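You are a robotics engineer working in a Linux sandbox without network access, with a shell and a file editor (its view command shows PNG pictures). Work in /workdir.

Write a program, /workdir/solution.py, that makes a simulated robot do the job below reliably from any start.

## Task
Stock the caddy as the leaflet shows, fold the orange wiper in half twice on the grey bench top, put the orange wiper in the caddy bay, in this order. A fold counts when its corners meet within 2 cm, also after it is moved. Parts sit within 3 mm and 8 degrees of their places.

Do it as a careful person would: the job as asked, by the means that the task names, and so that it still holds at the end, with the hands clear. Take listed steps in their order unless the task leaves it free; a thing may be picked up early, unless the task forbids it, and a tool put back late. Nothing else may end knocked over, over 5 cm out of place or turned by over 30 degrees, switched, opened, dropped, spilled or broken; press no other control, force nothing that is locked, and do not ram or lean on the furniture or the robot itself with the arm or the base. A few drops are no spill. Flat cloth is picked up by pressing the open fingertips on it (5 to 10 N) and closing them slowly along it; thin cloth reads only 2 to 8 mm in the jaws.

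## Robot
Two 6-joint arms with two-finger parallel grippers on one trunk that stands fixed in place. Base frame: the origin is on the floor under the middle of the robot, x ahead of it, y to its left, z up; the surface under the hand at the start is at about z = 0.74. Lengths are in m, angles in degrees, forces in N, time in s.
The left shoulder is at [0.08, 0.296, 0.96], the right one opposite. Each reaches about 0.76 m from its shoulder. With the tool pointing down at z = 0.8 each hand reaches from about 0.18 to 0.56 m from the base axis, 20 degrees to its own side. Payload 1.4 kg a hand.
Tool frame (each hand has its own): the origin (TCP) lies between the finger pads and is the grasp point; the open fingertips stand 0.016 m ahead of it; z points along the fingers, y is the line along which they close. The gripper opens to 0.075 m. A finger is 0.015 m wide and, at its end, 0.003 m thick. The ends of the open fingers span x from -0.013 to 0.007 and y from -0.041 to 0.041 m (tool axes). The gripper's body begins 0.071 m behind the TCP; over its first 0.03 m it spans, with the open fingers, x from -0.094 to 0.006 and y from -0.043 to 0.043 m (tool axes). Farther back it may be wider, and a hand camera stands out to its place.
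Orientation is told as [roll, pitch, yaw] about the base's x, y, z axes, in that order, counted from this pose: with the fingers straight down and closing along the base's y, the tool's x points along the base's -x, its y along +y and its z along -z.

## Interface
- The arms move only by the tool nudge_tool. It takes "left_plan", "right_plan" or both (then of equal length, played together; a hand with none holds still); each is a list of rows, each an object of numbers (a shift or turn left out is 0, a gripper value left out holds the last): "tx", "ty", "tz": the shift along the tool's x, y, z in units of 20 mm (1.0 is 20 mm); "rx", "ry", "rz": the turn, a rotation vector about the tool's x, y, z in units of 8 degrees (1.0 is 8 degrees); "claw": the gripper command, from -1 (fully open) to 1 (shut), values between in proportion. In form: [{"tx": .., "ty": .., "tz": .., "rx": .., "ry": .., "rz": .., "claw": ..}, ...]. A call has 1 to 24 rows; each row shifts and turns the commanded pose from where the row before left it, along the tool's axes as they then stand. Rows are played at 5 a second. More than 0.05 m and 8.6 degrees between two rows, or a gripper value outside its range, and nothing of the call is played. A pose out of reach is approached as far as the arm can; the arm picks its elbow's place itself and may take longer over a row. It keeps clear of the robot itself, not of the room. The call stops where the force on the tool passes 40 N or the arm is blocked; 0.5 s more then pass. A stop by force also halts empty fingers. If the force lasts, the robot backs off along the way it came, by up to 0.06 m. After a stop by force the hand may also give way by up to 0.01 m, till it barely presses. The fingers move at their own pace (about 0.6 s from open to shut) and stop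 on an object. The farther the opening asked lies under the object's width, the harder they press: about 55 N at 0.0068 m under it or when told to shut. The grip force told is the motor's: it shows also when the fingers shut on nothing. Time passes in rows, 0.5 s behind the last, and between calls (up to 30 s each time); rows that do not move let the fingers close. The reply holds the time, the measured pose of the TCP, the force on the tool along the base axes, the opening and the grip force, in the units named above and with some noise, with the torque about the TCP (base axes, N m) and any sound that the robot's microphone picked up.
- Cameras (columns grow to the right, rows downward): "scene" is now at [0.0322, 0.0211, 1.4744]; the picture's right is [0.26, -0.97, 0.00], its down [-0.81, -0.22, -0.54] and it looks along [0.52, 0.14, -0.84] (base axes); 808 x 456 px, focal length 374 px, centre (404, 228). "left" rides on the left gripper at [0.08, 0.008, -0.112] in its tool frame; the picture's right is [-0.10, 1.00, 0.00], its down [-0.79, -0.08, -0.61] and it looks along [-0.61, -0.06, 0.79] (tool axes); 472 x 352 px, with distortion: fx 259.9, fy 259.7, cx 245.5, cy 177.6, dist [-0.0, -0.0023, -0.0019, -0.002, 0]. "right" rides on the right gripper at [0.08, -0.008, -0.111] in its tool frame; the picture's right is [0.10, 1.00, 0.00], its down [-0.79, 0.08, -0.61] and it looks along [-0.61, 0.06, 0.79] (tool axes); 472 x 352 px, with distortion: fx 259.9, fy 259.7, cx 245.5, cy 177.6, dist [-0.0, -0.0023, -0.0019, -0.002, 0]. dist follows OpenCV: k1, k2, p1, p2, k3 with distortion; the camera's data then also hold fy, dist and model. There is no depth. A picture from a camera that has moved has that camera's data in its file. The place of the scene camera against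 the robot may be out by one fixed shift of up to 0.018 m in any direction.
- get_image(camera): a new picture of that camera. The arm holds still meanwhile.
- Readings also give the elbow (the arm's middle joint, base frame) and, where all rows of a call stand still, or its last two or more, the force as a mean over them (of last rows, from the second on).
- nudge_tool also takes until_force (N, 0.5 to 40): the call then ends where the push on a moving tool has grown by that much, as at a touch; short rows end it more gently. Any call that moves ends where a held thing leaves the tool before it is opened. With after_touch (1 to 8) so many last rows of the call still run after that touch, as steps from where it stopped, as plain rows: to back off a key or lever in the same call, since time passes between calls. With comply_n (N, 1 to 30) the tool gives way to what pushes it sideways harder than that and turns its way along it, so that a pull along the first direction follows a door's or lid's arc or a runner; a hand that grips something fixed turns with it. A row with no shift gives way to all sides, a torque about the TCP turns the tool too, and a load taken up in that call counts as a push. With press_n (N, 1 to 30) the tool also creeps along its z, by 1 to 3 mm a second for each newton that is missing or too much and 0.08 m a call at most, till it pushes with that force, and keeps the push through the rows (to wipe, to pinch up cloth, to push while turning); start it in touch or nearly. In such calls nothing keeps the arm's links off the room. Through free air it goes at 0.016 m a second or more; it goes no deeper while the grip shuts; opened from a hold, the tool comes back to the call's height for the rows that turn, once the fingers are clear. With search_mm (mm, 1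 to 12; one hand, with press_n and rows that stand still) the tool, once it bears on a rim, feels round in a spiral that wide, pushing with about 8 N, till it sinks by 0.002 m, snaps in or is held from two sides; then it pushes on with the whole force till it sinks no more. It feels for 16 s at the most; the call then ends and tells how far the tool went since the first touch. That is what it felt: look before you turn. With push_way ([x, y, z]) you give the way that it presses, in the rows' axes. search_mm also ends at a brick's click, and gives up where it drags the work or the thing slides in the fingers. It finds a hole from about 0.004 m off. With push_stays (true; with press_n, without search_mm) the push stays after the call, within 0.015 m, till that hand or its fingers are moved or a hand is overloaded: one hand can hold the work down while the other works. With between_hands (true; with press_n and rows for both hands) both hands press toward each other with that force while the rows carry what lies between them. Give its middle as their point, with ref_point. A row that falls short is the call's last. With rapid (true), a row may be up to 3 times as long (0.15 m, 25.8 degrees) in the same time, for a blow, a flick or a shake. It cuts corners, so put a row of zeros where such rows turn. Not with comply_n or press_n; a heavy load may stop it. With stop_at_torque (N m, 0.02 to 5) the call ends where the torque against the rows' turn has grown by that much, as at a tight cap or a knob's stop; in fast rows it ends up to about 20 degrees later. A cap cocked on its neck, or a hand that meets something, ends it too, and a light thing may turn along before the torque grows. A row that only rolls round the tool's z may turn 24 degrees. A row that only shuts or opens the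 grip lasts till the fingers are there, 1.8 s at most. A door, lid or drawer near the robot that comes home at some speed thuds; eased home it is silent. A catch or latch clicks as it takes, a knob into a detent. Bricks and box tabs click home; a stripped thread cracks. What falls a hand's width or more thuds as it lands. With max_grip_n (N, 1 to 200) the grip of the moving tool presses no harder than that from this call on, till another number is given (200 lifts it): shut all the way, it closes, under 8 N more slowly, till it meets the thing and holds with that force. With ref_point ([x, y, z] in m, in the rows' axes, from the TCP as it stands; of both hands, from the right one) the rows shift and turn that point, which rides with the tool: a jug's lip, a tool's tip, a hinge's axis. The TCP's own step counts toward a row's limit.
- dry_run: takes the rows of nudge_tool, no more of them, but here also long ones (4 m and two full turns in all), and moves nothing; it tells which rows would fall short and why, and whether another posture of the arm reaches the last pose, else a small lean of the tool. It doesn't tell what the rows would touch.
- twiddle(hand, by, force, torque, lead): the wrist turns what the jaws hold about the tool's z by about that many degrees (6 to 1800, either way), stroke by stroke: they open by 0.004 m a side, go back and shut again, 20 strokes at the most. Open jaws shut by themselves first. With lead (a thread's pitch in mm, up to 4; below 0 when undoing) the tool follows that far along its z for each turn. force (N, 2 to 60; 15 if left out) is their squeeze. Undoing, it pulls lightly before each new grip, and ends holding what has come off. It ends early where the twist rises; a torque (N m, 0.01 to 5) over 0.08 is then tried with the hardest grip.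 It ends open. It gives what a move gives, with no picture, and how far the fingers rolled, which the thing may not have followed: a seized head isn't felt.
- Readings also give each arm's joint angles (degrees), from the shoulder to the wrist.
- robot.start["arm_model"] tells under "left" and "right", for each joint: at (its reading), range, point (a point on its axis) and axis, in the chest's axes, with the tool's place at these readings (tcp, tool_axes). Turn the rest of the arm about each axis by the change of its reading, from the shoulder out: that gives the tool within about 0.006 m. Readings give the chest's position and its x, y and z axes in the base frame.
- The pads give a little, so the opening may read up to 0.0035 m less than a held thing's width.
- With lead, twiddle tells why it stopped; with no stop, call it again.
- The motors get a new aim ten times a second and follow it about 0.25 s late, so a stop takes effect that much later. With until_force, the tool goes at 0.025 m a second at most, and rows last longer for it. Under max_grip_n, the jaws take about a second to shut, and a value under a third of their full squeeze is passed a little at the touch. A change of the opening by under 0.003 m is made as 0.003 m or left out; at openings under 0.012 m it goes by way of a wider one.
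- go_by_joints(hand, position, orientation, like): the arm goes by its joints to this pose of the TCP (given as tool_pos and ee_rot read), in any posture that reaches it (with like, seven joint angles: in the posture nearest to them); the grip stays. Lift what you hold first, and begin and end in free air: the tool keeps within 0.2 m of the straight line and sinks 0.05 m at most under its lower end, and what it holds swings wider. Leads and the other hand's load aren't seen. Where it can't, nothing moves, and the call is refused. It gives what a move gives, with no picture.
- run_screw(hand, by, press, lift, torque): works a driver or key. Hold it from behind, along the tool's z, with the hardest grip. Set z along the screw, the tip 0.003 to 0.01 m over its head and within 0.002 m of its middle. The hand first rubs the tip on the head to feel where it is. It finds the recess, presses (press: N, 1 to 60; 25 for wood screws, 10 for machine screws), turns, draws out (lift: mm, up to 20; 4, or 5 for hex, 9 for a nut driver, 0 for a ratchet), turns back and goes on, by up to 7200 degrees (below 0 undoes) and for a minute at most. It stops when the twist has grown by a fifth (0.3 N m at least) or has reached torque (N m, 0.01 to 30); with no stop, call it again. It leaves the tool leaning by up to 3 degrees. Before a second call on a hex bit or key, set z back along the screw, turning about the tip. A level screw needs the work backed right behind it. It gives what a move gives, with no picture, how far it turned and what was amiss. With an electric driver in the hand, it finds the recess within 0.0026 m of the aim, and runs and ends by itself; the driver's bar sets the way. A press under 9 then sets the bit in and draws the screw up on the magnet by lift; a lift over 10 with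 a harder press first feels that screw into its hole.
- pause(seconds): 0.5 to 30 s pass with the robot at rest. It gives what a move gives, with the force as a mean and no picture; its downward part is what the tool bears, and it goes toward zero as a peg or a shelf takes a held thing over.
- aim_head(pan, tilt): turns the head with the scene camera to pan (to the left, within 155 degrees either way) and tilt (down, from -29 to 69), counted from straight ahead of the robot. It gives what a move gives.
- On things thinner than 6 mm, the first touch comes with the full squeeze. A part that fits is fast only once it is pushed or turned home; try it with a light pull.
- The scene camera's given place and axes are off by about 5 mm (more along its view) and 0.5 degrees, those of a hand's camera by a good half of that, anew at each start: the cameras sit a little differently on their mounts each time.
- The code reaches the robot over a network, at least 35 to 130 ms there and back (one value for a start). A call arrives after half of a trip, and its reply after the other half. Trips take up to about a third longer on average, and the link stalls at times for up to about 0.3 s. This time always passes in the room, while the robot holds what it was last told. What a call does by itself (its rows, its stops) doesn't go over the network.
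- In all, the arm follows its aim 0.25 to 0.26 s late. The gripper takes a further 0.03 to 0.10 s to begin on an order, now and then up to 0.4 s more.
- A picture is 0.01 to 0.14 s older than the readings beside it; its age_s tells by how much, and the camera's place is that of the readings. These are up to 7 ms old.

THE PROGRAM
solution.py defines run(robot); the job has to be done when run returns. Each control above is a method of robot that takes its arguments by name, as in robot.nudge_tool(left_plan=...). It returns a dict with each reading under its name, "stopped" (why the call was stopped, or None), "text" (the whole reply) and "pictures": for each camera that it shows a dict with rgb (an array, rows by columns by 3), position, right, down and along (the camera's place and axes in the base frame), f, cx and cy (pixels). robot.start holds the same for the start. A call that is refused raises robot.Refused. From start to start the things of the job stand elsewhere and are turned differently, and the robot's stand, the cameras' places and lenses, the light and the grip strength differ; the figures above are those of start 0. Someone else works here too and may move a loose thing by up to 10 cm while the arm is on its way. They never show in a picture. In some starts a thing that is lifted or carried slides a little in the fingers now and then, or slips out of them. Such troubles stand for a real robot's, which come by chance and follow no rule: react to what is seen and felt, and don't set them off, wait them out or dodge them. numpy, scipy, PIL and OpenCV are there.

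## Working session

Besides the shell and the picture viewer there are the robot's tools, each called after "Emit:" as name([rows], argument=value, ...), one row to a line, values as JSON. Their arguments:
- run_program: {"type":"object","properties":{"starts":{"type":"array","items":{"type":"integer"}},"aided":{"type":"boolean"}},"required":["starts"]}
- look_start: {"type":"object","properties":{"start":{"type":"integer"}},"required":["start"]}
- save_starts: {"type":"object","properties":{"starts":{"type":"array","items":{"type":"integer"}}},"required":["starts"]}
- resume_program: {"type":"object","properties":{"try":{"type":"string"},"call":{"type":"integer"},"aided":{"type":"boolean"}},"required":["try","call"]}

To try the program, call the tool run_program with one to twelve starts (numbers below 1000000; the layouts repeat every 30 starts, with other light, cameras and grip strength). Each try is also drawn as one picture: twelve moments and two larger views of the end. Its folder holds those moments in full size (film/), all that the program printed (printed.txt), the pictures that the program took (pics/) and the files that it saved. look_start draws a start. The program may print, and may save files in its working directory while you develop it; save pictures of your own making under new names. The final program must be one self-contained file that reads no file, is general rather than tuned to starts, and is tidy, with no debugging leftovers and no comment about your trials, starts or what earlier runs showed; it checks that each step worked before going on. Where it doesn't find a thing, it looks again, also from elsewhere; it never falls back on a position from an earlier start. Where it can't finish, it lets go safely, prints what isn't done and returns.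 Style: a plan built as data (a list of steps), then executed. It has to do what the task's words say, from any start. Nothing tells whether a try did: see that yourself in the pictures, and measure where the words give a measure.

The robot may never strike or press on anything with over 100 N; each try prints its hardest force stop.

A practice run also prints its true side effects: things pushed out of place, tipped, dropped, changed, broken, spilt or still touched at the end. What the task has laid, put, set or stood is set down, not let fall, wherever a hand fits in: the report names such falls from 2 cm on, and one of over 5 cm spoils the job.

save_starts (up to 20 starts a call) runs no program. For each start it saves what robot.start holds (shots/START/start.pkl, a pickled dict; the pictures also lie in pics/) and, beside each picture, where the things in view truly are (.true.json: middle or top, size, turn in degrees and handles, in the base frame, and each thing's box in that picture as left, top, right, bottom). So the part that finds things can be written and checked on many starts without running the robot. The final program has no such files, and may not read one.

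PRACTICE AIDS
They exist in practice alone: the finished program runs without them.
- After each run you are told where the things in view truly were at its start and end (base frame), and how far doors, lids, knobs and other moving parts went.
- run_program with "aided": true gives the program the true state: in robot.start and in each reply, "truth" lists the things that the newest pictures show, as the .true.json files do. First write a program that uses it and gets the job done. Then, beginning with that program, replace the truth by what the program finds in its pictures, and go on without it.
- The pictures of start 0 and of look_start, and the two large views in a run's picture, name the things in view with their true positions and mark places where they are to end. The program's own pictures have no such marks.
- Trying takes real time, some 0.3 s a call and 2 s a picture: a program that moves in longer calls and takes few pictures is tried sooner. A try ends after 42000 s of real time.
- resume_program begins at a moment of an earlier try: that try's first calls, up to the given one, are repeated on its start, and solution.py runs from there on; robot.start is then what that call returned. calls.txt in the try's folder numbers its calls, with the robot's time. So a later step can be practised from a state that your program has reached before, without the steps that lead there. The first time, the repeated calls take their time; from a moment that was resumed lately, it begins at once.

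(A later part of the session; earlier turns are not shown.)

Emit:
run_program(starts=[18,5,2,4,6,8,9,11,13,15,16,19], aided=true)

```text
start 18: the program ran to its end; ended at 540 s after 280 calls; force stops 0; side effects: none; picture: runs/216_start18/film.png
truly, at the start (base frame, m): oil bottle middle [0.607, 0.326, 0.784], turned -90.0 degrees; spirit bottle middle [0.67, 0.306, 0.778], turned 18.0 degrees; grease pot middle [0.462, 0.385, 0.764], turned 83.0 degrees; polish bottle middle [0.522, 0.233, 0.774], turned -92.0 degrees; swab tube middle [0.603, 0.424, 0.78], turned 33.0 degrees; brass brush middle [0.595, 0.276, 0.781], turned -119.0 degrees; go gauge middle [0.407, 0.253, 0.773], turned -97.0 degrees; loupe middle [0.548, 0.401, 0.761], turned -92.0 degrees; no-go gauge middle [0.383, 0.331, 0.773], turned -106.0 degrees; bristle brush middle [0.535, 0.321, 0.781], turned -109.0 degrees; orange wiper middle [0.491, -0.18, 0.763], its own corners [[0.496, -0.176, 0.741], [0.475, -0.269, 0.741], [0.477, -0.152, 0.789], [0.455, -0.087, 0.741]], 20% lying open; grey bench top top [0.648, -0.11, 0.74], turned -90.0 degrees; caddy bay top [0.448, 0.105, 0.744], turned -90.0 degrees; care caddy middle [0.498, 0.105, 0.752], turned -90.0 degrees
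truly, at the end (base frame, m): oil bottle middle [0.607, 0.326, 0.784], turned -90.0 degrees; spirit bottle middle [0.67, 0.306, 0.778], turned 18.0 degrees; grease pot middle [0.462, 0.385, 0.764], turned 83.0 degrees; polish bottle middle [0.522, 0.233, 0.774], turned -92.0 degrees; swab tube middle [0.603, 0.424, 0.78], turned 33.0 degrees; brass brush middle [0.595, 0.276, 0.781], turned -119.0 degrees; go gauge middle [0.407, 0.253, 0.773], turned -97.0 degrees; loupe middle [0.548, 0.401, 0.761], turned -92.0 degrees; no-go gauge middle [0.383, 0.331, 0.773], turned -106.0 degrees; bristle brush middle [0.535, 0.321, 0.781], turned -109.0 degrees; orange wiper middle [0.576, -0.204, 0.748], its own corners [[0.441, -0.087, 0.743], [0.514, -0.318, 0.741], [0.644, -0.294, 0.746], [0.6, -0.057, 0.741]], 49% lying open; grey bench top top [0.648, -0.11, 0.74], turned -90.0 degrees; caddy bay top [0.448, 0.105, 0.744], turned -90.0 degrees

start 5: the program ran to its end; ended at 541 s after 289 calls; force stops 0; side effects: none; picture: runs/216_start5/film.png
truly, at the start (base frame, m): oil bottle middle [0.484, 0.358, 0.784], turned 125.0 degrees; spirit bottle middle [0.522, 0.534, 0.778], turned -100.0 degrees; grease pot middle [0.558, 0.401, 0.764], turned -142.0 degrees; polish bottle middle [0.389, 0.493, 0.774], turned 100.0 degrees; swab tube middle [0.729, 0.411, 0.78], turned -170.0 degrees; brass brush middle [0.505, 0.45, 0.781], turned -93.0 degrees; go gauge middle [0.408, 0.442, 0.773], turned -98.0 degrees; loupe middle [0.614, 0.388, 0.761], turned 88.0 degrees; no-go gauge middle [0.298, 0.451, 0.773], turned -85.0 degrees; bristle brush middle [0.367, 0.337, 0.781], turned -95.0 degrees; orange wiper middle [0.541, -0.046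, 0.763], its own corners [[0.544, -0.053, 0.743], [0.485, -0.125, 0.741], [0.559, -0.022, 0.741], [0.564, 0.069, 0.741]], 24% lying open; caddy bay top [0.398, 0.205, 0.744], turned -90.0 degrees; care caddy middle [0.448, 0.205, 0.752], turned -90.0 degrees
truly, at the end (base frame, m): oil bottle middle [0.484, 0.358, 0.784], turned 125.0 degrees; spirit bottle middle [0.522, 0.534, 0.778], turned -100.0 degrees; grease pot middle [0.558, 0.401, 0.764], turned -142.0 degrees; polish bottle middle [0.389, 0.493, 0.774], turned 100.0 degrees; swab tube middle [0.729, 0.411, 0.78], turned -170.0 degrees; brass brush middle [0.505, 0.45, 0.781], turned -93.0 degrees; go gauge middle [0.408, 0.442, 0.773], turned -98.0 degrees; loupe middle [0.614, 0.388, 0.761], turned 88.0 degrees; no-go gauge middle [0.298, 0.451, 0.773], turned -85.0 degrees; bristle brush middle [0.367, 0.337, 0.781], turned -95.0 degrees; orange wiper middle [0.419, -0.054, 0.757], its own corners [[0.571, -0.079, 0.745], [0.522, 0.003, 0.742], [0.349, -0.006, 0.741], [0.301, -0.167, 0.751]], 42% lying open; grey bench top top [0.598, -0.01, 0.74], turned -90.0 degrees; caddy bay top [0.398, 0.205, 0.744], turned -90.0 degrees

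start 2: the program ran to its end; ended at 403 s after 209 calls; force stops 0; side effects: none; picture: runs/216_start2/film.png
truly, at the start (base frame, m): oil bottle middle [0.673, 0.097, 0.784], turned -25.0 degrees; spirit bottle middle [0.434, 0.396, 0.778], turned 99.0 degrees; grease pot middle [0.646, 0.214, 0.764], turned 51.0 degrees; polish bottle middle [0.497, 0.35, 0.774], turned -48.0 degrees; swab tube middle [0.575, 0.346, 0.78], turned -146.0 degrees; brass brush middle [0.493, 0.302, 0.781], turned -73.0 degrees; go gauge middle [0.363, 0.246, 0.773], turned -62.0 degrees; loupe middle [0.504, 0.241, 0.761], turned 89.0 degrees; no-go gauge middle [0.283, 0.22, 0.773], turned -106.0 degrees; bristle brush middle [0.436, 0.254, 0.781], turned -82.0 degrees; orange wiper middle [0.546, -0.233, 0.764], its own corners [[0.55, -0.258, 0.741], [0.528, -0.312, 0.744], [0.571, -0.208, 0.751], [0.534, -0.111, 0.741]], 25% lying open; grey bench top top [0.598, -0.16, 0.74], turned -90.0 degrees; caddy bay top [0.398, 0.055, 0.744], turned -90.0 degrees; care caddy middle [0.448, 0.055, 0.752], turned -90.0 degrees
truly, at the end (base frame, m): oil bottle middle [0.673, 0.097, 0.784], turned -25.0 degrees; spirit bottle middle [0.434, 0.396, 0.778], turned 99.0 degrees; grease pot middle [0.646, 0.214, 0.764], turned 51.0 degrees; polish bottle middle [0.497, 0.35, 0.774], turned -48.0 degrees; swab tube middle [0.575, 0.346, 0.78], turned -146.0 degrees; brass brush middle [0.493, 0.302, 0.781], turned -73.0 degrees; go gauge middle [0.363, 0.246, 0.773], turned -62.0 degrees; loupe middle [0.504, 0.241, 0.761], turned 89.0 degrees; no-go gauge middle [0.283, 0.22, 0.773], turned -106.0 degrees; bristle brush middle [0.436, 0.254, 0.781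], turned -82.0 degrees; orange wiper middle [0.514, -0.203, 0.753], its own corners [[0.438, -0.274, 0.741], [0.416, -0.125, 0.757], [0.56, -0.055, 0.747], [0.562, -0.298, 0.745]], 41% lying open; grey bench top top [0.598, -0.16, 0.74], turned -90.0 degrees; caddy bay top [0.398, 0.055, 0.744], turned -90.0 degrees
Trouble: the fingers did not catch the wiper

start 4: the program ran to its end; ended at 543 s after 268 calls; force stops 0; side effects: none; picture: runs/216_start4/film.png
truly, at the start (base frame, m): oil bottle middle [0.644, 0.328, 0.784], turned 156.0 degrees; spirit bottle middle [0.38, 0.391, 0.778], turned 57.0 degrees; grease pot middle [0.551, 0.257, 0.764], turned 90.0 degrees; polish bottle middle [0.31, 0.408, 0.774], turned 50.0 degrees; swab tube middle [0.603, 0.235, 0.78], turned -153.0 degrees; brass brush middle [0.478, 0.303, 0.781], turned -66.0 degrees; go gauge middle [0.411, 0.321, 0.773], turned -60.0 degrees; loupe middle [0.293, 0.254, 0.761], turned 95.0 degrees; no-go gauge middle [0.303, 0.348, 0.773], turned -78.0 degrees; bristle brush middle [0.462, 0.245, 0.781], turned -114.0 degrees; orange wiper middle [0.481, -0.258, 0.769], its own corners [[0.482, -0.264, 0.741], [0.432, -0.335, 0.745], [0.512, -0.3, 0.741], [0.541, -0.16, 0.742]], 18% lying open; grey bench top top [0.598, -0.11, 0.74], turned -90.0 degrees; caddy bay top [0.398, 0.105, 0.744], turned -90.0 degrees; care caddy middle [0.448, 0.105, 0.752], turned -90.0 degrees
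truly, at the end (base frame, m): oil bottle middle [0.644, 0.328, 0.784], turned 156.0 degrees; spirit bottle middle [0.38, 0.391, 0.778], turned 57.0 degrees; grease pot middle [0.551, 0.257, 0.764], turned 90.0 degrees; polish bottle middle [0.31, 0.408, 0.774], turned 50.0 degrees; swab tube middle [0.603, 0.235, 0.78], turned -153.0 degrees; brass brush middle [0.478, 0.303, 0.781], turned -66.0 degrees; go gauge middle [0.411, 0.321, 0.773], turned -60.0 degrees; loupe middle [0.293, 0.254, 0.761], turned 95.0 degrees; no-go gauge middle [0.303, 0.348, 0.773], turned -78.0 degrees; bristle brush middle [0.462, 0.245, 0.781], turned -114.0 degrees; orange wiper middle [0.491, -0.124, 0.748], its own corners [[0.505, -0.238, 0.751], [0.559, -0.021, 0.768], [0.368, -0.019, 0.754], [0.432, -0.211, 0.741]], 55% lying open; grey bench top top [0.598, -0.11, 0.74], turned -90.0 degrees; caddy bay top [0.398, 0.105, 0.744], turned -90.0 degrees
Trouble: the fingers did not catch the wiper
Trouble: the fingers did not catch the wiper

start 6: the program ran to its end; ended at 536 s after 282 calls; force stops 0; side effects: none; picture: runs/216_start6/film.png
truly, at the start (base frame, m): oil bottle middle [0.556, 0.306, 0.784], turned 54.0 degrees; spirit bottle middle [0.795, 0.426, 0.778], turned -130.0 degrees; grease pot middle [0.399, 0.462, 0.764], turned -112.0 degrees; polish bottle middle [0.328, 0.315, 0.774], turned -159.0 degrees; swab tube middle [0.443, 0.383, 0.78], turned 158.0 degrees; brass brush middle [0.502, 0.376, 0.781], turned -59.0 degrees; go gauge middle [0.495, 0.333, 0.773], turned -95.0 degrees; loupe middle [0.649, 0.418, 0.761], turned 76.0 degrees; no-go gauge middle [0.351, 0.364, 0.773], turned -58.0 degrees; bristle brush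 middle [0.405, 0.322, 0.781], turned -78.0 degrees; orange wiper middle [0.6, -0.101, 0.763], its own corners [[0.59, -0.102, 0.742], [0.541, -0.19, 0.746], [0.63, -0.075, 0.759], [0.63, 0.018, 0.744]], 25% lying open; caddy bay top [0.448, 0.155, 0.744], turned -90.0 degrees; care caddy middle [0.498, 0.155, 0.752], turned -90.0 degrees
truly, at the end (base frame, m): oil bottle middle [0.556, 0.306, 0.784], turned 54.0 degrees; spirit bottle middle [0.795, 0.426, 0.778], turned -130.0 degrees; grease pot middle [0.399, 0.462, 0.764], turned -112.0 degrees; polish bottle middle [0.328, 0.315, 0.774], turned -159.0 degrees; swab tube middle [0.443, 0.383, 0.78], turned 158.0 degrees; brass brush middle [0.502, 0.376, 0.781], turned -59.0 degrees; go gauge middle [0.495, 0.333, 0.773], turned -95.0 degrees; loupe middle [0.649, 0.418, 0.761], turned 76.0 degrees; no-go gauge middle [0.351, 0.364, 0.773], turned -58.0 degrees; bristle brush middle [0.405, 0.322, 0.781], turned -78.0 degrees; orange wiper middle [0.537, -0.104, 0.75], its own corners [[0.48, -0.079, 0.743], [0.379, -0.034, 0.741], [0.581, -0.003, 0.743], [0.637, -0.198, 0.746]], 49% lying open; grey bench top top [0.648, -0.06, 0.74], turned -90.0 degrees; caddy bay top [0.448, 0.155, 0.744], turned -90.0 degrees

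start 8: the program ran to its end; ended at 463 s after 243 calls; force stops 1, the hardest at 44 N; side effects: none; picture: runs/216_start8/film.png
truly, at the start (base frame, m): oil bottle middle [0.673, 0.276, 0.784], turned -12.0 degrees; spirit bottle middle [0.494, 0.366, 0.778], turned -85.0 degrees; grease pot middle [0.385, 0.427, 0.764], turned 15.0 degrees; polish bottle middle [0.694, 0.178, 0.774], turned -16.0 degrees; swab tube middle [0.685, 0.399, 0.78], turned -97.0 degrees; brass brush middle [0.405, 0.283, 0.781], turned -95.0 degrees; go gauge middle [0.498, 0.264, 0.773], turned -71.0 degrees; loupe middle [0.555, 0.251, 0.761], turned -32.0 degrees; no-go gauge middle [0.474, 0.31, 0.773], turned -116.0 degrees; bristle brush middle [0.446, 0.256, 0.781], turned -73.0 degrees; orange wiper middle [0.565, -0.143, 0.763], its own corners [[0.572, -0.166, 0.741], [0.528, -0.234, 0.746], [0.578, -0.106, 0.741], [0.562, -0.022, 0.742]], 24% lying open; grey bench top top [0.648, -0.11, 0.74], turned -90.0 degrees; caddy bay top [0.448, 0.105, 0.744], turned -90.0 degrees; care caddy middle [0.498, 0.105, 0.752], turned -90.0 degrees
truly, at the end (base frame, m): oil bottle middle [0.673, 0.276, 0.784], turned -12.0 degrees; spirit bottle middle [0.494, 0.366, 0.778], turned -85.0 degrees; grease pot middle [0.385, 0.427, 0.764], turned 15.0 degrees; polish bottle middle [0.694, 0.178, 0.774], turned -16.0 degrees; swab tube middle [0.685, 0.399, 0.78], turned -97.0 degrees; brass brush middle [0.405, 0.283, 0.781], turned -95.0 degrees; go gauge middle [0.498, 0.264, 0.773], turned -71.0 degrees; loupe middle [0.555, 0.251, 0.761], turned -32.0 degrees; no-go gauge middle [0.474, 0.31, 0.773], turned -116.0 degrees; bristle brush middle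 [0.446, 0.256, 0.781], turned -73.0 degrees; orange wiper middle [0.456, -0.129, 0.751], its own corners [[0.334, -0.231, 0.767], [0.338, -0.052, 0.751], [0.499, -0.042, 0.741], [0.58, -0.249, 0.741]], 58% lying open; grey bench top top [0.648, -0.11, 0.74], turned -90.0 degrees; caddy bay top [0.448, 0.105, 0.744], turned -90.0 degrees
Trouble: the fingers did not catch the wiper

start 9: the program ran to its end; ended at 442 s after 234 calls; force stops 0; side effects: none; picture: runs/216_start9/film.png
truly, at the start (base frame, m): oil bottle middle [0.505, 0.22, 0.784], turned -8.0 degrees; spirit bottle middle [0.382, 0.401, 0.778], turned -30.0 degrees; grease pot middle [0.639, 0.079, 0.764], turned -62.0 degrees; polish bottle middle [0.56, 0.309, 0.774], turned -44.0 degrees; swab tube middle [0.635, 0.394, 0.78], turned 127.0 degrees; brass brush middle [0.564, 0.258, 0.781], turned -62.0 degrees; go gauge middle [0.303, 0.233, 0.773], turned -108.0 degrees; loupe middle [0.336, 0.288, 0.761], turned 58.0 degrees; no-go gauge middle [0.379, 0.255, 0.773], turned -85.0 degrees; bristle brush middle [0.423, 0.197, 0.781], turned -123.0 degrees; orange wiper middle [0.468, -0.257, 0.761], its own corners [[0.459, -0.256, 0.741], [0.394, -0.328, 0.741], [0.495, -0.233, 0.742], [0.492, -0.137, 0.742]], 22% lying open; grey bench top top [0.598, -0.16, 0.74], turned -90.0 degrees; caddy bay top [0.398, 0.055, 0.744], turned -90.0 degrees; care caddy middle [0.448, 0.055, 0.752], turned -90.0 degrees
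truly, at the end (base frame, m): oil bottle middle [0.505, 0.22, 0.784], turned -8.0 degrees; spirit bottle middle [0.382, 0.401, 0.778], turned -30.0 degrees; grease pot middle [0.639, 0.079, 0.764], turned -62.0 degrees; polish bottle middle [0.56, 0.309, 0.774], turned -44.0 degrees; swab tube middle [0.635, 0.394, 0.78], turned 127.0 degrees; brass brush middle [0.564, 0.258, 0.781], turned -62.0 degrees; go gauge middle [0.303, 0.233, 0.773], turned -108.0 degrees; loupe middle [0.336, 0.288, 0.761], turned 58.0 degrees; no-go gauge middle [0.379, 0.255, 0.773], turned -85.0 degrees; bristle brush middle [0.423, 0.197, 0.781], turned -123.0 degrees; orange wiper middle [0.511, -0.223, 0.749], its own corners [[0.583, -0.283, 0.752], [0.6, -0.082, 0.744], [0.601, -0.321, 0.741], [0.34, -0.322, 0.751]], 43% lying open; grey bench top top [0.598, -0.16, 0.74], turned -90.0 degrees; caddy bay top [0.398, 0.055, 0.744], turned -90.0 degrees

start 11: the program ran to its end; ended at 527 s after 284 calls; force stops 0; side effects: none; picture: runs/216_start11/film.png
truly, at the start (base frame, m): oil bottle middle [0.585, 0.254, 0.784], turned -75.0 degrees; spirit bottle middle [0.661, 0.334, 0.778], turned -71.0 degrees; grease pot middle [0.514, 0.28, 0.764], turned 101.0 degrees; polish bottle middle [0.418, 0.35, 0.774], turned 6.0 degrees; swab tube middle [0.641, 0.167, 0.78], turned 133.0 degrees; brass brush middle [0.485, 0.347, 0.781], turned -115.0 degrees; go gauge middle [0.342, 0.262, 0.773], turned -98.0 degrees; loupe middle [0.643, 0.281, 0.761], turned -172.0 degrees; no-go gauge middle [0.29, 0.241, 0.773], turned -77.0 degrees; bristle brush middle [0.402, 0.255, 0.781], turned -125.0 degrees; orange wiper middle [0.543, -0.238,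 0.763], its own corners [[0.542, -0.229, 0.741], [0.467, -0.296, 0.741], [0.576, -0.217, 0.768], [0.583, -0.122, 0.748]], 21% lying open; grey bench top top [0.598, -0.11, 0.74], turned -90.0 degrees; caddy bay top [0.398, 0.105, 0.744], turned -90.0 degrees; care caddy middle [0.448, 0.105, 0.752], turned -90.0 degrees
truly, at the end (base frame, m): oil bottle middle [0.585, 0.254, 0.784], turned -75.0 degrees; spirit bottle middle [0.661, 0.334, 0.778], turned -71.0 degrees; grease pot middle [0.514, 0.28, 0.764], turned 101.0 degrees; polish bottle middle [0.418, 0.35, 0.774], turned 6.0 degrees; swab tube middle [0.641, 0.167, 0.78], turned 133.0 degrees; brass brush middle [0.485, 0.347, 0.781], turned -115.0 degrees; go gauge middle [0.342, 0.262, 0.773], turned -98.0 degrees; loupe middle [0.643, 0.281, 0.761], turned -172.0 degrees; no-go gauge middle [0.29, 0.241, 0.773], turned -77.0 degrees; bristle brush middle [0.402, 0.255, 0.781], turned -125.0 degrees; orange wiper middle [0.522, -0.167, 0.75], its own corners [[0.4, -0.275, 0.742], [0.546, -0.282, 0.741], [0.557, -0.037, 0.741], [0.429, -0.084, 0.75]], 43% lying open; grey bench top top [0.598, -0.11, 0.74], turned -90.0 degrees; caddy bay top [0.398, 0.105, 0.744], turned -90.0 degrees

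start 13: the program ran to its end; ended at 540 s after 278 calls; force stops 0; side effects: none; picture: runs/216_start13/film.png
truly, at the start (base frame, m): oil bottle middle [0.605, 0.26, 0.784], turned 17.0 degrees; spirit bottle middle [0.642, 0.357, 0.778], turned 129.0 degrees; grease pot middle [0.408, 0.311, 0.764], turned -91.0 degrees; polish bottle middle [0.545, 0.246, 0.774], turned -45.0 degrees; swab tube middle [0.34, 0.324, 0.78], turned 12.0 degrees; brass brush middle [0.493, 0.302, 0.781], turned -98.0 degrees; go gauge middle [0.334, 0.277, 0.773], turned -123.0 degrees; loupe middle [0.509, 0.38, 0.761], turned -62.0 degrees; no-go gauge middle [0.388, 0.384, 0.773], turned -75.0 degrees; bristle brush middle [0.38, 0.234, 0.781], turned -81.0 degrees; orange wiper middle [0.495, -0.244, 0.762], its own corners [[0.488, -0.232, 0.741], [0.417, -0.303, 0.741], [0.542, -0.241, 0.741], [0.557, -0.147, 0.741]], 24% lying open; grey bench top top [0.598, -0.11, 0.74], turned -90.0 degrees; caddy bay top [0.398, 0.105, 0.744], turned -90.0 degrees; care caddy middle [0.448, 0.105, 0.752], turned -90.0 degrees
truly, at the end (base frame, m): oil bottle middle [0.605, 0.26, 0.784], turned 17.0 degrees; spirit bottle middle [0.642, 0.357, 0.778], turned 129.0 degrees; grease pot middle [0.408, 0.311, 0.764], turned -91.0 degrees; polish bottle middle [0.545, 0.246, 0.774], turned -45.0 degrees; swab tube middle [0.34, 0.324, 0.78], turned 12.0 degrees; brass brush middle [0.493, 0.302, 0.781], turned -98.0 degrees; go gauge middle [0.334, 0.277, 0.773], turned -123.0 degrees; loupe middle [0.509, 0.38, 0.761], turned -62.0 degrees; no-go gauge middle [0.388, 0.384, 0.773], turned -75.0 degrees; bristle brush middle [0.38, 0.234, 0.781],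 turned -81.0 degrees; orange wiper middle [0.494, -0.177, 0.748], its own corners [[0.386, -0.233, 0.741], [0.407, -0.067, 0.762], [0.567, -0.051, 0.741], [0.61, -0.29, 0.749]], 51% lying open; grey bench top top [0.598, -0.11, 0.74], turned -90.0 degrees; caddy bay top [0.398, 0.105, 0.744], turned -90.0 degrees

start 15: the program ran to its end; ended at 446 s after 227 calls; force stops 0; side effects: none; picture: runs/216_start15/film.png
truly, at the start (base frame, m): oil bottle middle [0.523, 0.217, 0.784], turned 109.0 degrees; spirit bottle middle [0.594, 0.31, 0.778], turned -38.0 degrees; grease pot middle [0.623, 0.209, 0.764], turned -127.0 degrees; polish bottle middle [0.395, 0.28, 0.774], turned 78.0 degrees; swab tube middle [0.46, 0.299, 0.78], turned -11.0 degrees; brass brush middle [0.523, 0.279, 0.781], turned -75.0 degrees; go gauge middle [0.341, 0.217, 0.773], turned -99.0 degrees; loupe middle [0.345, 0.321, 0.761], turned -153.0 degrees; no-go gauge middle [0.343, 0.267, 0.773], turned -120.0 degrees; bristle brush middle [0.425, 0.228, 0.781], turned -87.0 degrees; orange wiper middle [0.539, -0.325, 0.765], its own corners [[0.526, -0.315, 0.741], [0.492, -0.413, 0.741], [0.579, -0.31, 0.741], [0.567, -0.213, 0.748]], 19% lying open; grey bench top top [0.598, -0.16, 0.74], turned -90.0 degrees; caddy bay top [0.398, 0.055, 0.744], turned -90.0 degrees; care caddy middle [0.448, 0.055, 0.752], turned -90.0 degrees
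truly, at the end (base frame, m): oil bottle middle [0.523, 0.217, 0.784], turned 109.0 degrees; spirit bottle middle [0.594, 0.31, 0.778], turned -38.0 degrees; grease pot middle [0.623, 0.209, 0.764], turned -127.0 degrees; polish bottle middle [0.395, 0.28, 0.774], turned 78.0 degrees; swab tube middle [0.46, 0.299, 0.78], turned -11.0 degrees; brass brush middle [0.523, 0.279, 0.781], turned -75.0 degrees; go gauge middle [0.341, 0.217, 0.773], turned -99.0 degrees; loupe middle [0.345, 0.321, 0.761], turned -153.0 degrees; no-go gauge middle [0.343, 0.267, 0.773], turned -120.0 degrees; bristle brush middle [0.425, 0.228, 0.781], turned -87.0 degrees; orange wiper middle [0.54, -0.213, 0.753], its own corners [[0.419, -0.271, 0.742], [0.516, -0.29, 0.753], [0.505, -0.131, 0.743], [0.475, -0.154, 0.767]], 33% lying open; grey bench top top [0.598, -0.16, 0.74], turned -90.0 degrees; caddy bay top [0.398, 0.055, 0.744], turned -90.0 degrees
Trouble: the fingers did not catch the wiper

start 16: the program ran to its end; ended at 557 s after 274 calls; force stops 0; side effects: none; picture: runs/216_start16/film.png
truly, at the start (base frame, m): oil bottle middle [0.536, 0.39, 0.784], turned -136.0 degrees; spirit bottle middle [0.672, 0.191, 0.778], turned -85.0 degrees; grease pot middle [0.381, 0.312, 0.764], turned -133.0 degrees; polish bottle middle [0.514, 0.197, 0.774], turned -150.0 degrees; swab tube middle [0.651, 0.245, 0.78], turned 41.0 degrees; brass brush middle [0.498, 0.271, 0.781], turned -80.0 degrees; go gauge middle [0.351, 0.256, 0.773], turned -109.0 degrees; loupe middle [0.295, 0.21, 0.761], turned -110.0 degrees; no-go gauge middle [0.444, 0.208, 0.773], turned -72.0 degrees; bristle brush middle [0.357, 0.193, 0.781], turned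 -63.0 degrees; orange wiper middle [0.573, -0.274, 0.764], its own corners [[0.568, -0.298, 0.741], [0.55, -0.369, 0.741], [0.608, -0.236, 0.741], [0.548, -0.161, 0.741]], 24% lying open; grey bench top top [0.598, -0.16, 0.74], turned -90.0 degrees; caddy bay top [0.398, 0.055, 0.744], turned -90.0 degrees; care caddy middle [0.448, 0.055, 0.752], turned -90.0 degrees
truly, at the end (base frame, m): oil bottle middle [0.536, 0.39, 0.784], turned -136.0 degrees; spirit bottle middle [0.672, 0.191, 0.778], turned -85.0 degrees; grease pot middle [0.381, 0.312, 0.764], turned -133.0 degrees; polish bottle middle [0.514, 0.197, 0.774], turned -150.0 degrees; swab tube middle [0.651, 0.245, 0.78], turned 41.0 degrees; brass brush middle [0.498, 0.271, 0.781], turned -80.0 degrees; go gauge middle [0.351, 0.256, 0.773], turned -109.0 degrees; loupe middle [0.295, 0.21, 0.761], turned -110.0 degrees; no-go gauge middle [0.444, 0.208, 0.773], turned -72.0 degrees; bristle brush middle [0.357, 0.193, 0.781], turned -63.0 degrees; orange wiper middle [0.494, -0.222, 0.746], its own corners [[0.381, -0.206, 0.741], [0.573, -0.107, 0.758], [0.585, -0.366, 0.762], [0.348, -0.331, 0.741]], 63% lying open; grey bench top top [0.598, -0.16, 0.74], turned -90.0 degrees; caddy bay top [0.398, 0.055, 0.744], turned -90.0 degrees
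Trouble: the fingers did not catch the wiper

start 19: the program ran to its end; ended at 379 s after 216 calls; force stops 0; side effects: none; picture: runs/216_start19/film.png
truly, at the start (base frame, m): oil bottle middle [0.518, 0.343, 0.784], turned -39.0 degrees; spirit bottle middle [0.604, 0.198, 0.778], turned 88.0 degrees; grease pot middle [0.506, 0.444, 0.764], turned -132.0 degrees; polish bottle middle [0.639, 0.288, 0.774], turned -27.0 degrees; swab tube middle [0.385, 0.406, 0.78], turned 22.0 degrees; brass brush middle [0.435, 0.34, 0.781], turned -110.0 degrees; go gauge middle [0.391, 0.269, 0.773], turned -97.0 degrees; loupe middle [0.304, 0.34, 0.761], turned 13.0 degrees; no-go gauge middle [0.235, 0.249, 0.773], turned -62.0 degrees; bristle brush middle [0.43, 0.288, 0.781], turned -83.0 degrees; orange wiper middle [0.497, -0.192, 0.762], its own corners [[0.486, -0.203, 0.741], [0.475, -0.304, 0.757], [0.504, -0.182, 0.765], [0.451, -0.109, 0.741]], 23% lying open; grey bench top top [0.548, -0.11, 0.74], turned -90.0 degrees; caddy bay top [0.348, 0.105, 0.744], turned -90.0 degrees; care caddy middle [0.398, 0.105, 0.752], turned -90.0 degrees
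truly, at the end (base frame, m): oil bottle middle [0.518, 0.343, 0.784], turned -39.0 degrees; spirit bottle middle [0.604, 0.198, 0.778], turned 88.0 degrees; grease pot middle [0.506, 0.444, 0.764], turned -132.0 degrees; polish bottle middle [0.639, 0.288, 0.774], turned -27.0 degrees; swab tube middle [0.385, 0.406, 0.78], turned 22.0 degrees; brass brush middle [0.435, 0.34, 0.781], turned -110.0 degrees; go gauge middle [0.391, 0.269, 0.773], turned -97.0 degrees; loupe middle [0.304, 0.34, 0.761], turned 13.0 degrees; no-go gauge middle [0.235, 0.249, 0.773], turned -62.0 degrees; bristle brush middle [0.43, 0.288, 0.781], turned -83.0 degrees; orange wiper middle [0.494, -0.24, 0.749], its own corners [[0.598, -0.334, 0.743], [0.568, -0.055, 0.755], [0.57, -0.321, 0.758], [0.341, -0.359, 0.745]], 46% lying open; grey bench top top [0.548, -0.11, 0.74], turned -90.0 degrees; caddy bay top [0.348, 0.105, 0.744], turned -90.0 degrees
```

```bash
cd /workdir/dev; for d in ../runs/216_start*; do echo "== ${d##*start}"; grep -a " GO " $d/log.txt | sed 's/^.* GO //; s/, /,/g; s/flat False//; s/grips None span None//; s/the fingers did not catch the wiper/X/; s/gaps //; s/flaws //; s/grips //; s/span //' ; done
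```

```text
== 11
un v0>23 a 0.22 0.984 [2,3,4,7] [7,11] flat True  t 169 
pB v23>29 a 0.98 0.892 [8,1,4,31] [32,9]  [2.2,2.4] 237 t 37 
gB v29>35 a 0.89 0.829 [12,6,3,16] [34,23]  [3.6,2.4] 236 t 42 
gA v35>41 a 0.83 0.460 [22,13,35,22] [131,110]  [3.6,2.4] 235 t 42 
un v41>62 a 0.46 0.924 [5,7,6,4] [9,16] flat True  t 154 
pB v62>68 a 0.92 0.941 [11,7,10,10] [12,9] flat True [2.4,2.4] 243 t 38 
pA v68>74 a 0.94 0.458 [5,27,82,13] [88,96]  [2.8,2.0] 200 t 40 
== 13
un v0>23 a 0.26 0.961 [2,4,9,7] [6,14] flat True  t 166 
gA v23>29 a 0.96 0.811 [5,4,10,15] [22,53]  [3.9,2.0] 263 t 48 
pB v29>35 a 0.81 0.849 [5,3,1,25] [29,11]  [2.0,2.3] 206 t 36 
pA v35>41 a 0.85 0.797 [4,9,6,7] [7,13]  [2.7,2.3] 211 t 41 
gA v41>47 a 0.80 0.844 [9,1,10,11] [8,27]  [2.7,2.7] 263 t 43 
gB v47>53 a 0.84 0.840 [11,7,0,5] [29,10]  [1.6,2.3] 260 t 43 
pA v53>59 a 0.84 0.531 [7,12,15,2] [71,78]  [3.1,2.0] 191 t 40 
pB v59>65 a 0.53 0.854 [11,18,1,6] [31,11]  [2.0,2.7] 221 t 38 
gB v65>71 a 0.85 0.668 [9,22,2,8] [66,47]  [2.7,3.1] 228 t 37 
gA v71>77 a 0.67 0.541 [8,8,21,18] [104,91]  [2.7,3.9] 233 t 44 
== 15
un v0>7 a 0.23 0.217 [14,11,15,9] [133,132]   t 51 X
un v7>35 a 0.22 0.892 [3,3,13,1] [31,23]   t 220 
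pA v35>41 a 0.89 0.558 [12,5,3,6] [80,69]  [2.2,2.0] 188 t 42 
gA v41>47 a 0.56 0.750 [7,8,9,6] [37,62]  [2.0,2.6] 235 t 43 
gB v47>53 a 0.75 0.760 [5,1,10,3] [48,34]  [2.2,3.3] 224 t 43 
pA v53>59 a 0.76 0.387 [34,14,27,4] [109,94]  [2.0,2.0] 181 t 42 
== 16
un v0>20 a 0.29 0.565 [12,9,31,12] [144,146]   t 155 X
gA v20>26 a 0.56 0.504 [21,27,12,21] [146,133]  [2.5,1.5] 382 t 54 
un v26>41 a 0.50 0.928 [3,9,13,5] [8,19] flat True  t 115 
gB v41>47 a 0.93 0.870 [6,26,16,12] [23,17]  [2.2,1.8] 258 t 46 
pA v47>53 a 0.87 0.494 [3,15,6,21] [97,78]  [3.0,2.0] 200 t 40 
pB v53>59 a 0.49 0.849 [4,5,13,29] [33,5]  [2.0,1.8] 231 t 40 
gB v59>65 a 0.85 0.809 [5,21,8,13] [60,31]  [3.7,2.0] 246 t 42 
gA v65>71 a 0.81 0.661 [2,2,7,7] [87,64]  [3.2,2.5] 244 t 61 
== 18
un v0>23 a 0.21 0.892 [14,9,6,8] [8,44]   t 172 
pA v23>29 a 0.89 0.410 [21,7,8,21] [145,109]  [2.0,2.2] 182 t 38 
un v29>55 a 0.41 0.812 [20,2,21,16] [74,55]   t 188 
pB v55>61 a 0.81 0.821 [15,2,1,5] [6,10]  [1.1,1.8] 264 t 40 
gB v61>67 a 0.82 0.604 [22,3,2,2] [58,52]  [2.8,2.9] 260 t 46 
gA v67>73 a 0.60 0.512 [16,4,12,3] [146,146]  [2.1,3.4] 270 t 51 
== 19
un v0>32 a 0.25 0.451 [0,13,13,44] [146,121]   t 233 
un v32>53 a 0.45 0.451 [1,1,1,20] [131,140]   t 142 
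== 2
un v0>23 a 0.28 0.975 [4,13,7,20] [11,22]   t 170 
pA v23>29 a 0.97 0.619 [6,6,37,8] [73,74]  [2.0,2.2] 213 t 37 
pB v29>34 a 0.62 0.567 [7,2,14,20] [66,75]   t 23 X
gB v34>40 a 0.57 0.838 [11,10,1,2] [23,23]  [2.9,2.5] 233 t 46 
gA v40>46 a 0.84 0.748 [7,6,17,14] [29,67]  [2.7,2.9] 230 t 47 
pB v46>52 a 0.75 0.864 [5,20,1,8] [39,24]  [2.2,2.3] 226 t 36 
pA v52>58 a 0.86 0.446 [1,11,18,21] [103,86]  [2.2,1.1] 168 t 41 
== 4
un v0>26 a 0.23 0.921 [6,19,4,17] [13,14]   t 203 
gB v26>32 a 0.92 0.792 [10,5,14,12] [21,10]  [2.2,3.1] 243 t 57 
gA v32>38 a 0.79 0.709 [0,3,12,7] [75,44]  [2.9,3.7] 240 t 52 
pB v38>43 a 0.71 0.699 [4,5,13,9] [73,44]   t 25 X
pA v43>49 a 0.70 0.556 [6,5,13,20] [75,147]  [3.3,1.8] 161 t 39 
gA v49>55 a 0.56 0.647 [7,4,8,10] [50,50]  [2.6,4.0] 243 t 54 
gB v55>61 a 0.65 0.691 [21,20,3,14] [94,48]  [2.9,3.7] 193 t 45 
pA v61>67 a 0.69 0.627 [11,29,22,18] [83,57]  [2.4,2.0] 161 t 40 
pB v67>72 a 0.63 0.596 [11,35,9,16] [90,67]   t 24 X
== 5
un v0>29 a 0.25 0.937 [0,12,6,7] [5,34] flat True  t 215 
gA v29>35 a 0.94 0.882 [9,1,15,8] [15,27]  [2.4,1.8] 282 t 44 
pB v35>41 a 0.88 0.823 [8,24,5,12] [53,51]  [2.1,2.4] 214 t 34 
pA v41>47 a 0.82 0.537 [12,14,1,12] [114,67]  [1.8,1.4] 138 t 38 
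gA v47>53 a 0.54 0.747 [2,6,22,9] [40,50]  [2.4,1.8] 230 t 45 
gB v53>59 a 0.75 0.661 [4,20,10,10] [89,62]  [2.4,2.1] 191 t 41 
pA v59>65 a 0.66 0.537 [2,31,2,4] [119,109]  [2.1,2.4] 123 t 38 
pB v65>71 a 0.54 0.625 [9,4,14,11] [102,52]  [2.1,2.4] 121 t 33 
gB v71>77 a 0.63 0.428 [14,10,4,19] [123,177]  [11.2,1.0] 151 t 49 
== 6
un v0>20 a 0.26 0.961 [7,5,5,11] [7,31] flat True  t 145 
pB v20>26 a 0.96 0.930 [13,2,6,17] [18,11]  [2.2,2.2] 227 t 36 
pA v26>32 a 0.93 0.648 [14,6,12,34] [33,67]  [2.5,2.1] 189 t 36 
gA v32>38 a 0.65 0.743 [14,4,10,16] [43,54]  [2.1,2.9] 246 t 45 
gB v38>44 a 0.74 0.836 [11,23,5,3] [44,22]  [2.2,2.7] 246 t 39 
pA v44>50 a 0.84 0.516 [13,5,12,16] [59,106]  [3.6,2.1] 174 t 38 
pB v50>56 a 0.52 0.884 [6,4,20,28] [37,5]  [2.2,2.1] 215 t 37 
gB v56>62 a 0.88 0.646 [12,28,16,5] [82,69]  [2.7,2.5] 192 t 44 
gA v62>68 a 0.65 0.738 [1,9,12,12] [27,44]  [2.1,2.7] 221 t 39 
pB v68>74 a 0.74 0.916 [6,10,32,13] [33,8] flat True [2.2,2.2] 210 t 35 
pA v74>80 a 0.92 0.518 [1,12,4,6] [135,86]  [2.2,1.8] 134 t 36 
== 8
un v0>36 a 0.25 0.977 [6,6,6,8] [8,16] flat True  t 273 
gA v36>42 a 0.98 0.780 [10,1,23,13] [20,53]  [2.1,2.1] 258 t 42 
gB v42>48 a 0.78 0.834 [13,11,0,6] [67,15]  [2.7,2.3] 222 t 41 
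pA v48>53 a 0.83 0.815 [12,8,15,16] [44,14]   t 23 X
pB v53>59 a 0.81 0.590 [3,9,8,30] [72,73]  [2.5,2.3] 145 t 39 
gB v59>65 a 0.59 0.582 [9,12,1,12] [80,62]  [2.7,3.4] 166 t 42 
== 9
un v0>31 a 0.24 0.862 [8,7,13,24] [18,17]   t 225 
gB v31>37 a 0.86 0.759 [35,5,15,4] [73,47]  [2.0,3.1] 213 t 42 
pA v37>43 a 0.76 0.319 [14,3,24,8] [145,131]  [2.4,3.4] 145 t 39 
un v43>61 a 0.32 0.415 [1,1,12,5] [139,145]   t 131 
```

```bash
cd /workdir/dev; python3 tv.py 6 0.19 200 216_11:29,68 216_13:35,65 216_16:59 216_18:61 216_2:52 216_5:41 216_6:26,56,74 216_8:59 216_15:35 216_18:23,55 216_2:23 216_4:26 216_9:31,61 216_19:32,53 216_16:20 216_5:29 216_6:20
```

```text
(no output)
```

View /workdir/view/v.png

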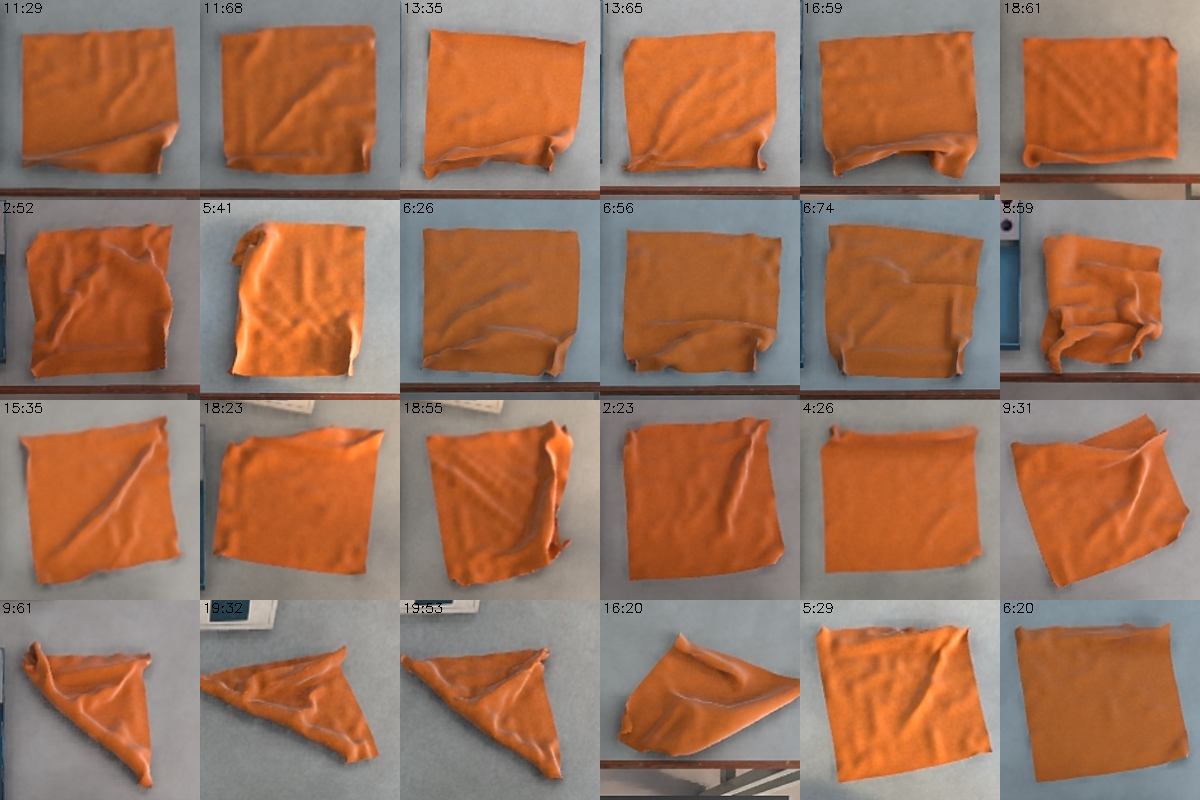

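```bash
cd /workdir/dev; cat > tr.py <<'EOF'
import sys,re,glob
out=[]
for run in sys.argv[1:]:
  for R in sorted(glob.glob(f'../runs/{run}_start*')):
    L=open(R+'/log.txt').read().split('\n')
    for i,l in enumerate(L):
        if '# triangle' in l:
            g=[];a=None
            for m in L[i+1:]:
                k=re.search(r'\] closed \[([\d.e-]+)\]',m)
                if k: g.append(round(1e3*float(k[1]),1))
                k=re.search(r'# spread ([\d.]+) view (\d+)',m)
                if k: a=float(k[1])/0.292**2; v=int(k[2]); break
            if a: out.append((round(a,2),f"{R[8:].replace('_start',':')}:{v}",g))
print(*[f'{a} {n} {g}'.replace(', ',',') for a,n,g in sorted(out)],sep=' | ')
EOF
python3 tr.py 211 213 215 216; grep -a -B3 -A14 "# triangle" ../runs/216_start19/log.txt | cut -c1-200 | tail -19; ls ../runs/216_start19 | grep "^v0[45]" | tr '\n' ' '
```

```text
--
[695s c161 t286.1] track left 11 12.3
[715s c164 t294.0] stretch 0.369 0.019 [np.float64(-0.8), np.float64(0.4)] [0.0022, 0.002]
[715s c165 t294.0] wiper hanging [[0.546, -0.241, 0.885], [0.532, -0.057, 1.054], [0.532, -0.246, 0.891], [0.543, -0.44, 1.066]] 0.2 1.084 sides [0.269 0.25  0.25  0.261]
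[734s c169 t303.0] # triangle
[734s c169 t303.0] wiper triangle [[0.497, -0.255, 0.748], [0.298, -0.065, 0.771], [0.47, -0.259, 0.741], [0.288, -0.446, 0.748]] 0.47 0.774 sides [0.283 0.276 0.261 0.261]
[735s c170 t303.0] chosen 3.8 [(-14, 0, array([ 0.4429, -0.2784]))]
[743s c172 t307.1] closer right [ 0.4809 -0.2764] [ 9. 15.] False
[743s c172 t307.1] chosen 3.8 [(-14, 0, array([ 0.4429, -0.2784]))]
[751s c175 t311.3] touch {'right': (array([-1.5,  0. , -0.8]), array([ 0.1, -0.1,  9.1]))}
[765s c179 t316.4] wiper closed [[0.49, -0.274, 0.754], [0.3, -0.069, 0.771], [0.465, -0.283, 0.741], [0.302, -0.449, 0.749]] 0.4 0.777 sides [0.257 0.28  0.272 0.233]
[765s c179 t316.4] closed [0.0032]
[776s c182 t321.4] chosen 7.2 [(-22, 0, array([ 0.411 , -0.2745]))]
[785s c184 t325.3] closer right [ 0.483  -0.2805] [1. 7.] False
[785s c184 t325.3] chosen 7.2 [(-22, 0, array([ 0.411 , -0.2745]))]
[799s c189 t331.3] touch {'right': (array([-1.3, -1.5, -0.8]), array([ 1. , -0.3,  9.7]))}
[823s c193 t336.4] wiper closed [[0.479, -0.284, 0.751], [0.3, -0.069, 0.771], [0.453, -0.301, 0.769], [0.31, -0.445, 0.751]] 0.36 0.79 sides [0.233 0.28  0.278 0.204]
[823s c193 t336.4] closed [0.0038]
[837s c196 t341.4] chosen 3.3 [(-5, 0, array([ 0.4468, -0.2791]))]
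v040_left.pkl v041_scene.pkl v042_scene.pkl v043_scene.pkl v044_right.pkl v045_right.pkl v046_scene.pkl v047_right.pkl v048_right.pkl v049_scene.pkl v050_right.pkl v051_right.pkl v052_scene.pkl v053_scene.pkl Traceback (most recent call last):
  File "/workdir/dev/tr.py", line 5, in <module>
    L=open(R+'/log.txt').read().split('\n')
      ~~~~^^^^^^^^^^^^^^
FileNotFoundError: [Errno 2] No such file or directory: '../runs/213_start10/log.txt'
```

```bash
cd /workdir/dev; python3 tr.py 211 215 216
```

```text
0.36 211:3:26 [3.2,3.2,4.4] | 0.38 211:10:156 [3.5,2.7] | 0.38 215:20:32 [3.3,4.1,3.0] | 0.4 215:10:18 [0.0,2.7] | 0.4 215:12:87 [3.1,3.5,3.5] | 0.41 211:3:137 [2.8] | 0.42 211:4:128 [4.6,3.3,4.2] | 0.42 211:8:34 [3.2,3.2,2.1] | 0.42 216:9:61 [2.7] | 0.43 215:10:136 [3.0] | 0.44 215:26:23 [2.9] | 0.45 216:19:32 [3.5,4.4,3.2] | 0.45 216:19:53 [3.2,3.8,4.8] | 0.46 215:3:85 [2.8] | 0.49 211:5:73 [2.8] | 0.61 211:11:184 [1.8] | 0.64 211:26:56 [4.2,1.8] | 0.67 211:0:126 [0.0,1.8] | 0.68 211:4:32 [3.5,8.1,2.6] | 0.69 211:9:81 [2.0] | 0.71 211:4:101 [2.0] | 0.72 215:12:154 [2.0] | 0.72 215:17:105 [0.0,1.6] | 0.73 215:29:75 [2.4] | 0.76 215:10:114 [3.2,1.5] | 0.77 211:26:26 [3.6,2.3] | 0.77 211:3:54 [0.8] | 0.78 215:29:121 [4.8,2.2] | 0.79 211:26:96 [0.0,0.0,2.3] | 0.8 215:20:131 [0.0,1.9] | 0.8 215:25:172 [6.7,2.2] | 0.81 211:10:72 [2.0] | 0.81 216:18:55 [0.0,1.5] | 0.82 215:7:96 [3.6,3.8,2.5] | 0.83 211:0:152 [2.2] | 0.83 211:6:139 [2.2] | 0.84 211:11:79 [3.2,2.4] | 0.84 211:9:182 [2.2] | 0.85 211:11:28 [2.2] | 0.86 211:26:158 [1.3] | 0.86 211:2:26 [2.3] | 0.86 211:3:160 [3.6,1.6] | 0.86 215:1:81 [2.0] | 0.86 215:20:50 [0.0,1.9] | 0.86 215:26:101 [3.9,0.5,1.8] | 0.86 216:9:31 [4.1,2.4] | 0.88 211:22:104 [2.3] | 0.88 215:14:26 [0.0,1.9] | 0.89 211:11:102 [2.2] | 0.89 211:22:162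 [2.3] | 0.89 211:4:149 [3.5,3.5,1.3] | 0.89 211:5:88 [2.1] | 0.89 215:10:156 [2.0] | 0.89 215:10:33 [2.0] | 0.89 215:1:130 [1.7] | 0.89 216:15:35 [2.0] | 0.89 216:18:23 [2.2] | 0.9 211:22:23 [2.3] | 0.9 211:5:117 [0.0,1.8] | 0.9 211:6:23 [3.2,2.1] | 0.91 211:2:147 [2.3] | 0.91 211:4:172 [1.3] | 0.91 211:4:58 [0.0,2.0] | 0.91 211:6:168 [1.8] | 0.91 211:8:58 [2.5] | 0.91 211:9:133 [0.0,2.6] | 0.91 215:20:168 [2.2] | 0.92 211:5:159 [2.1] | 0.92 215:1:28 [2.6] | 0.92 216:11:62 [3.4,3.6,2.6] | 0.92 216:4:26 [2.2] | 0.93 211:0:20 [2.5] | 0.93 211:3:83 [2.4] | 0.93 215:14:132 [1.6] | 0.93 215:3:105 [2.4] | 0.93 216:16:41 [2.2] | 0.94 211:0:76 [2.0] | 0.94 211:9:31 [2.2] | 0.94 216:5:29 [3.2,3.5,3.5] | 0.95 215:12:102 [2.0] | 0.95 215:26:44 [2.3] | 0.95 215:7:159 [2.3] | 0.96 211:5:23 [2.4] | 0.96 215:25:94 [2.2] | 0.96 216:13:23 [2.3] | 0.96 216:6:20 [2.2] | 0.97 211:10:15 [2.5] | 0.97 211:2:91 [2.3] | 0.97 211:6:85 [2.2] | 0.97 215:17:20 [2.7] | 0.97 216:2:23 [2.2] | 0.98 215:29:23 [2.4] | 0.98 216:11:23 [2.4] | 0.98 216:8:36 [2.3] | 1.0 211:8:140 [2.1]
```

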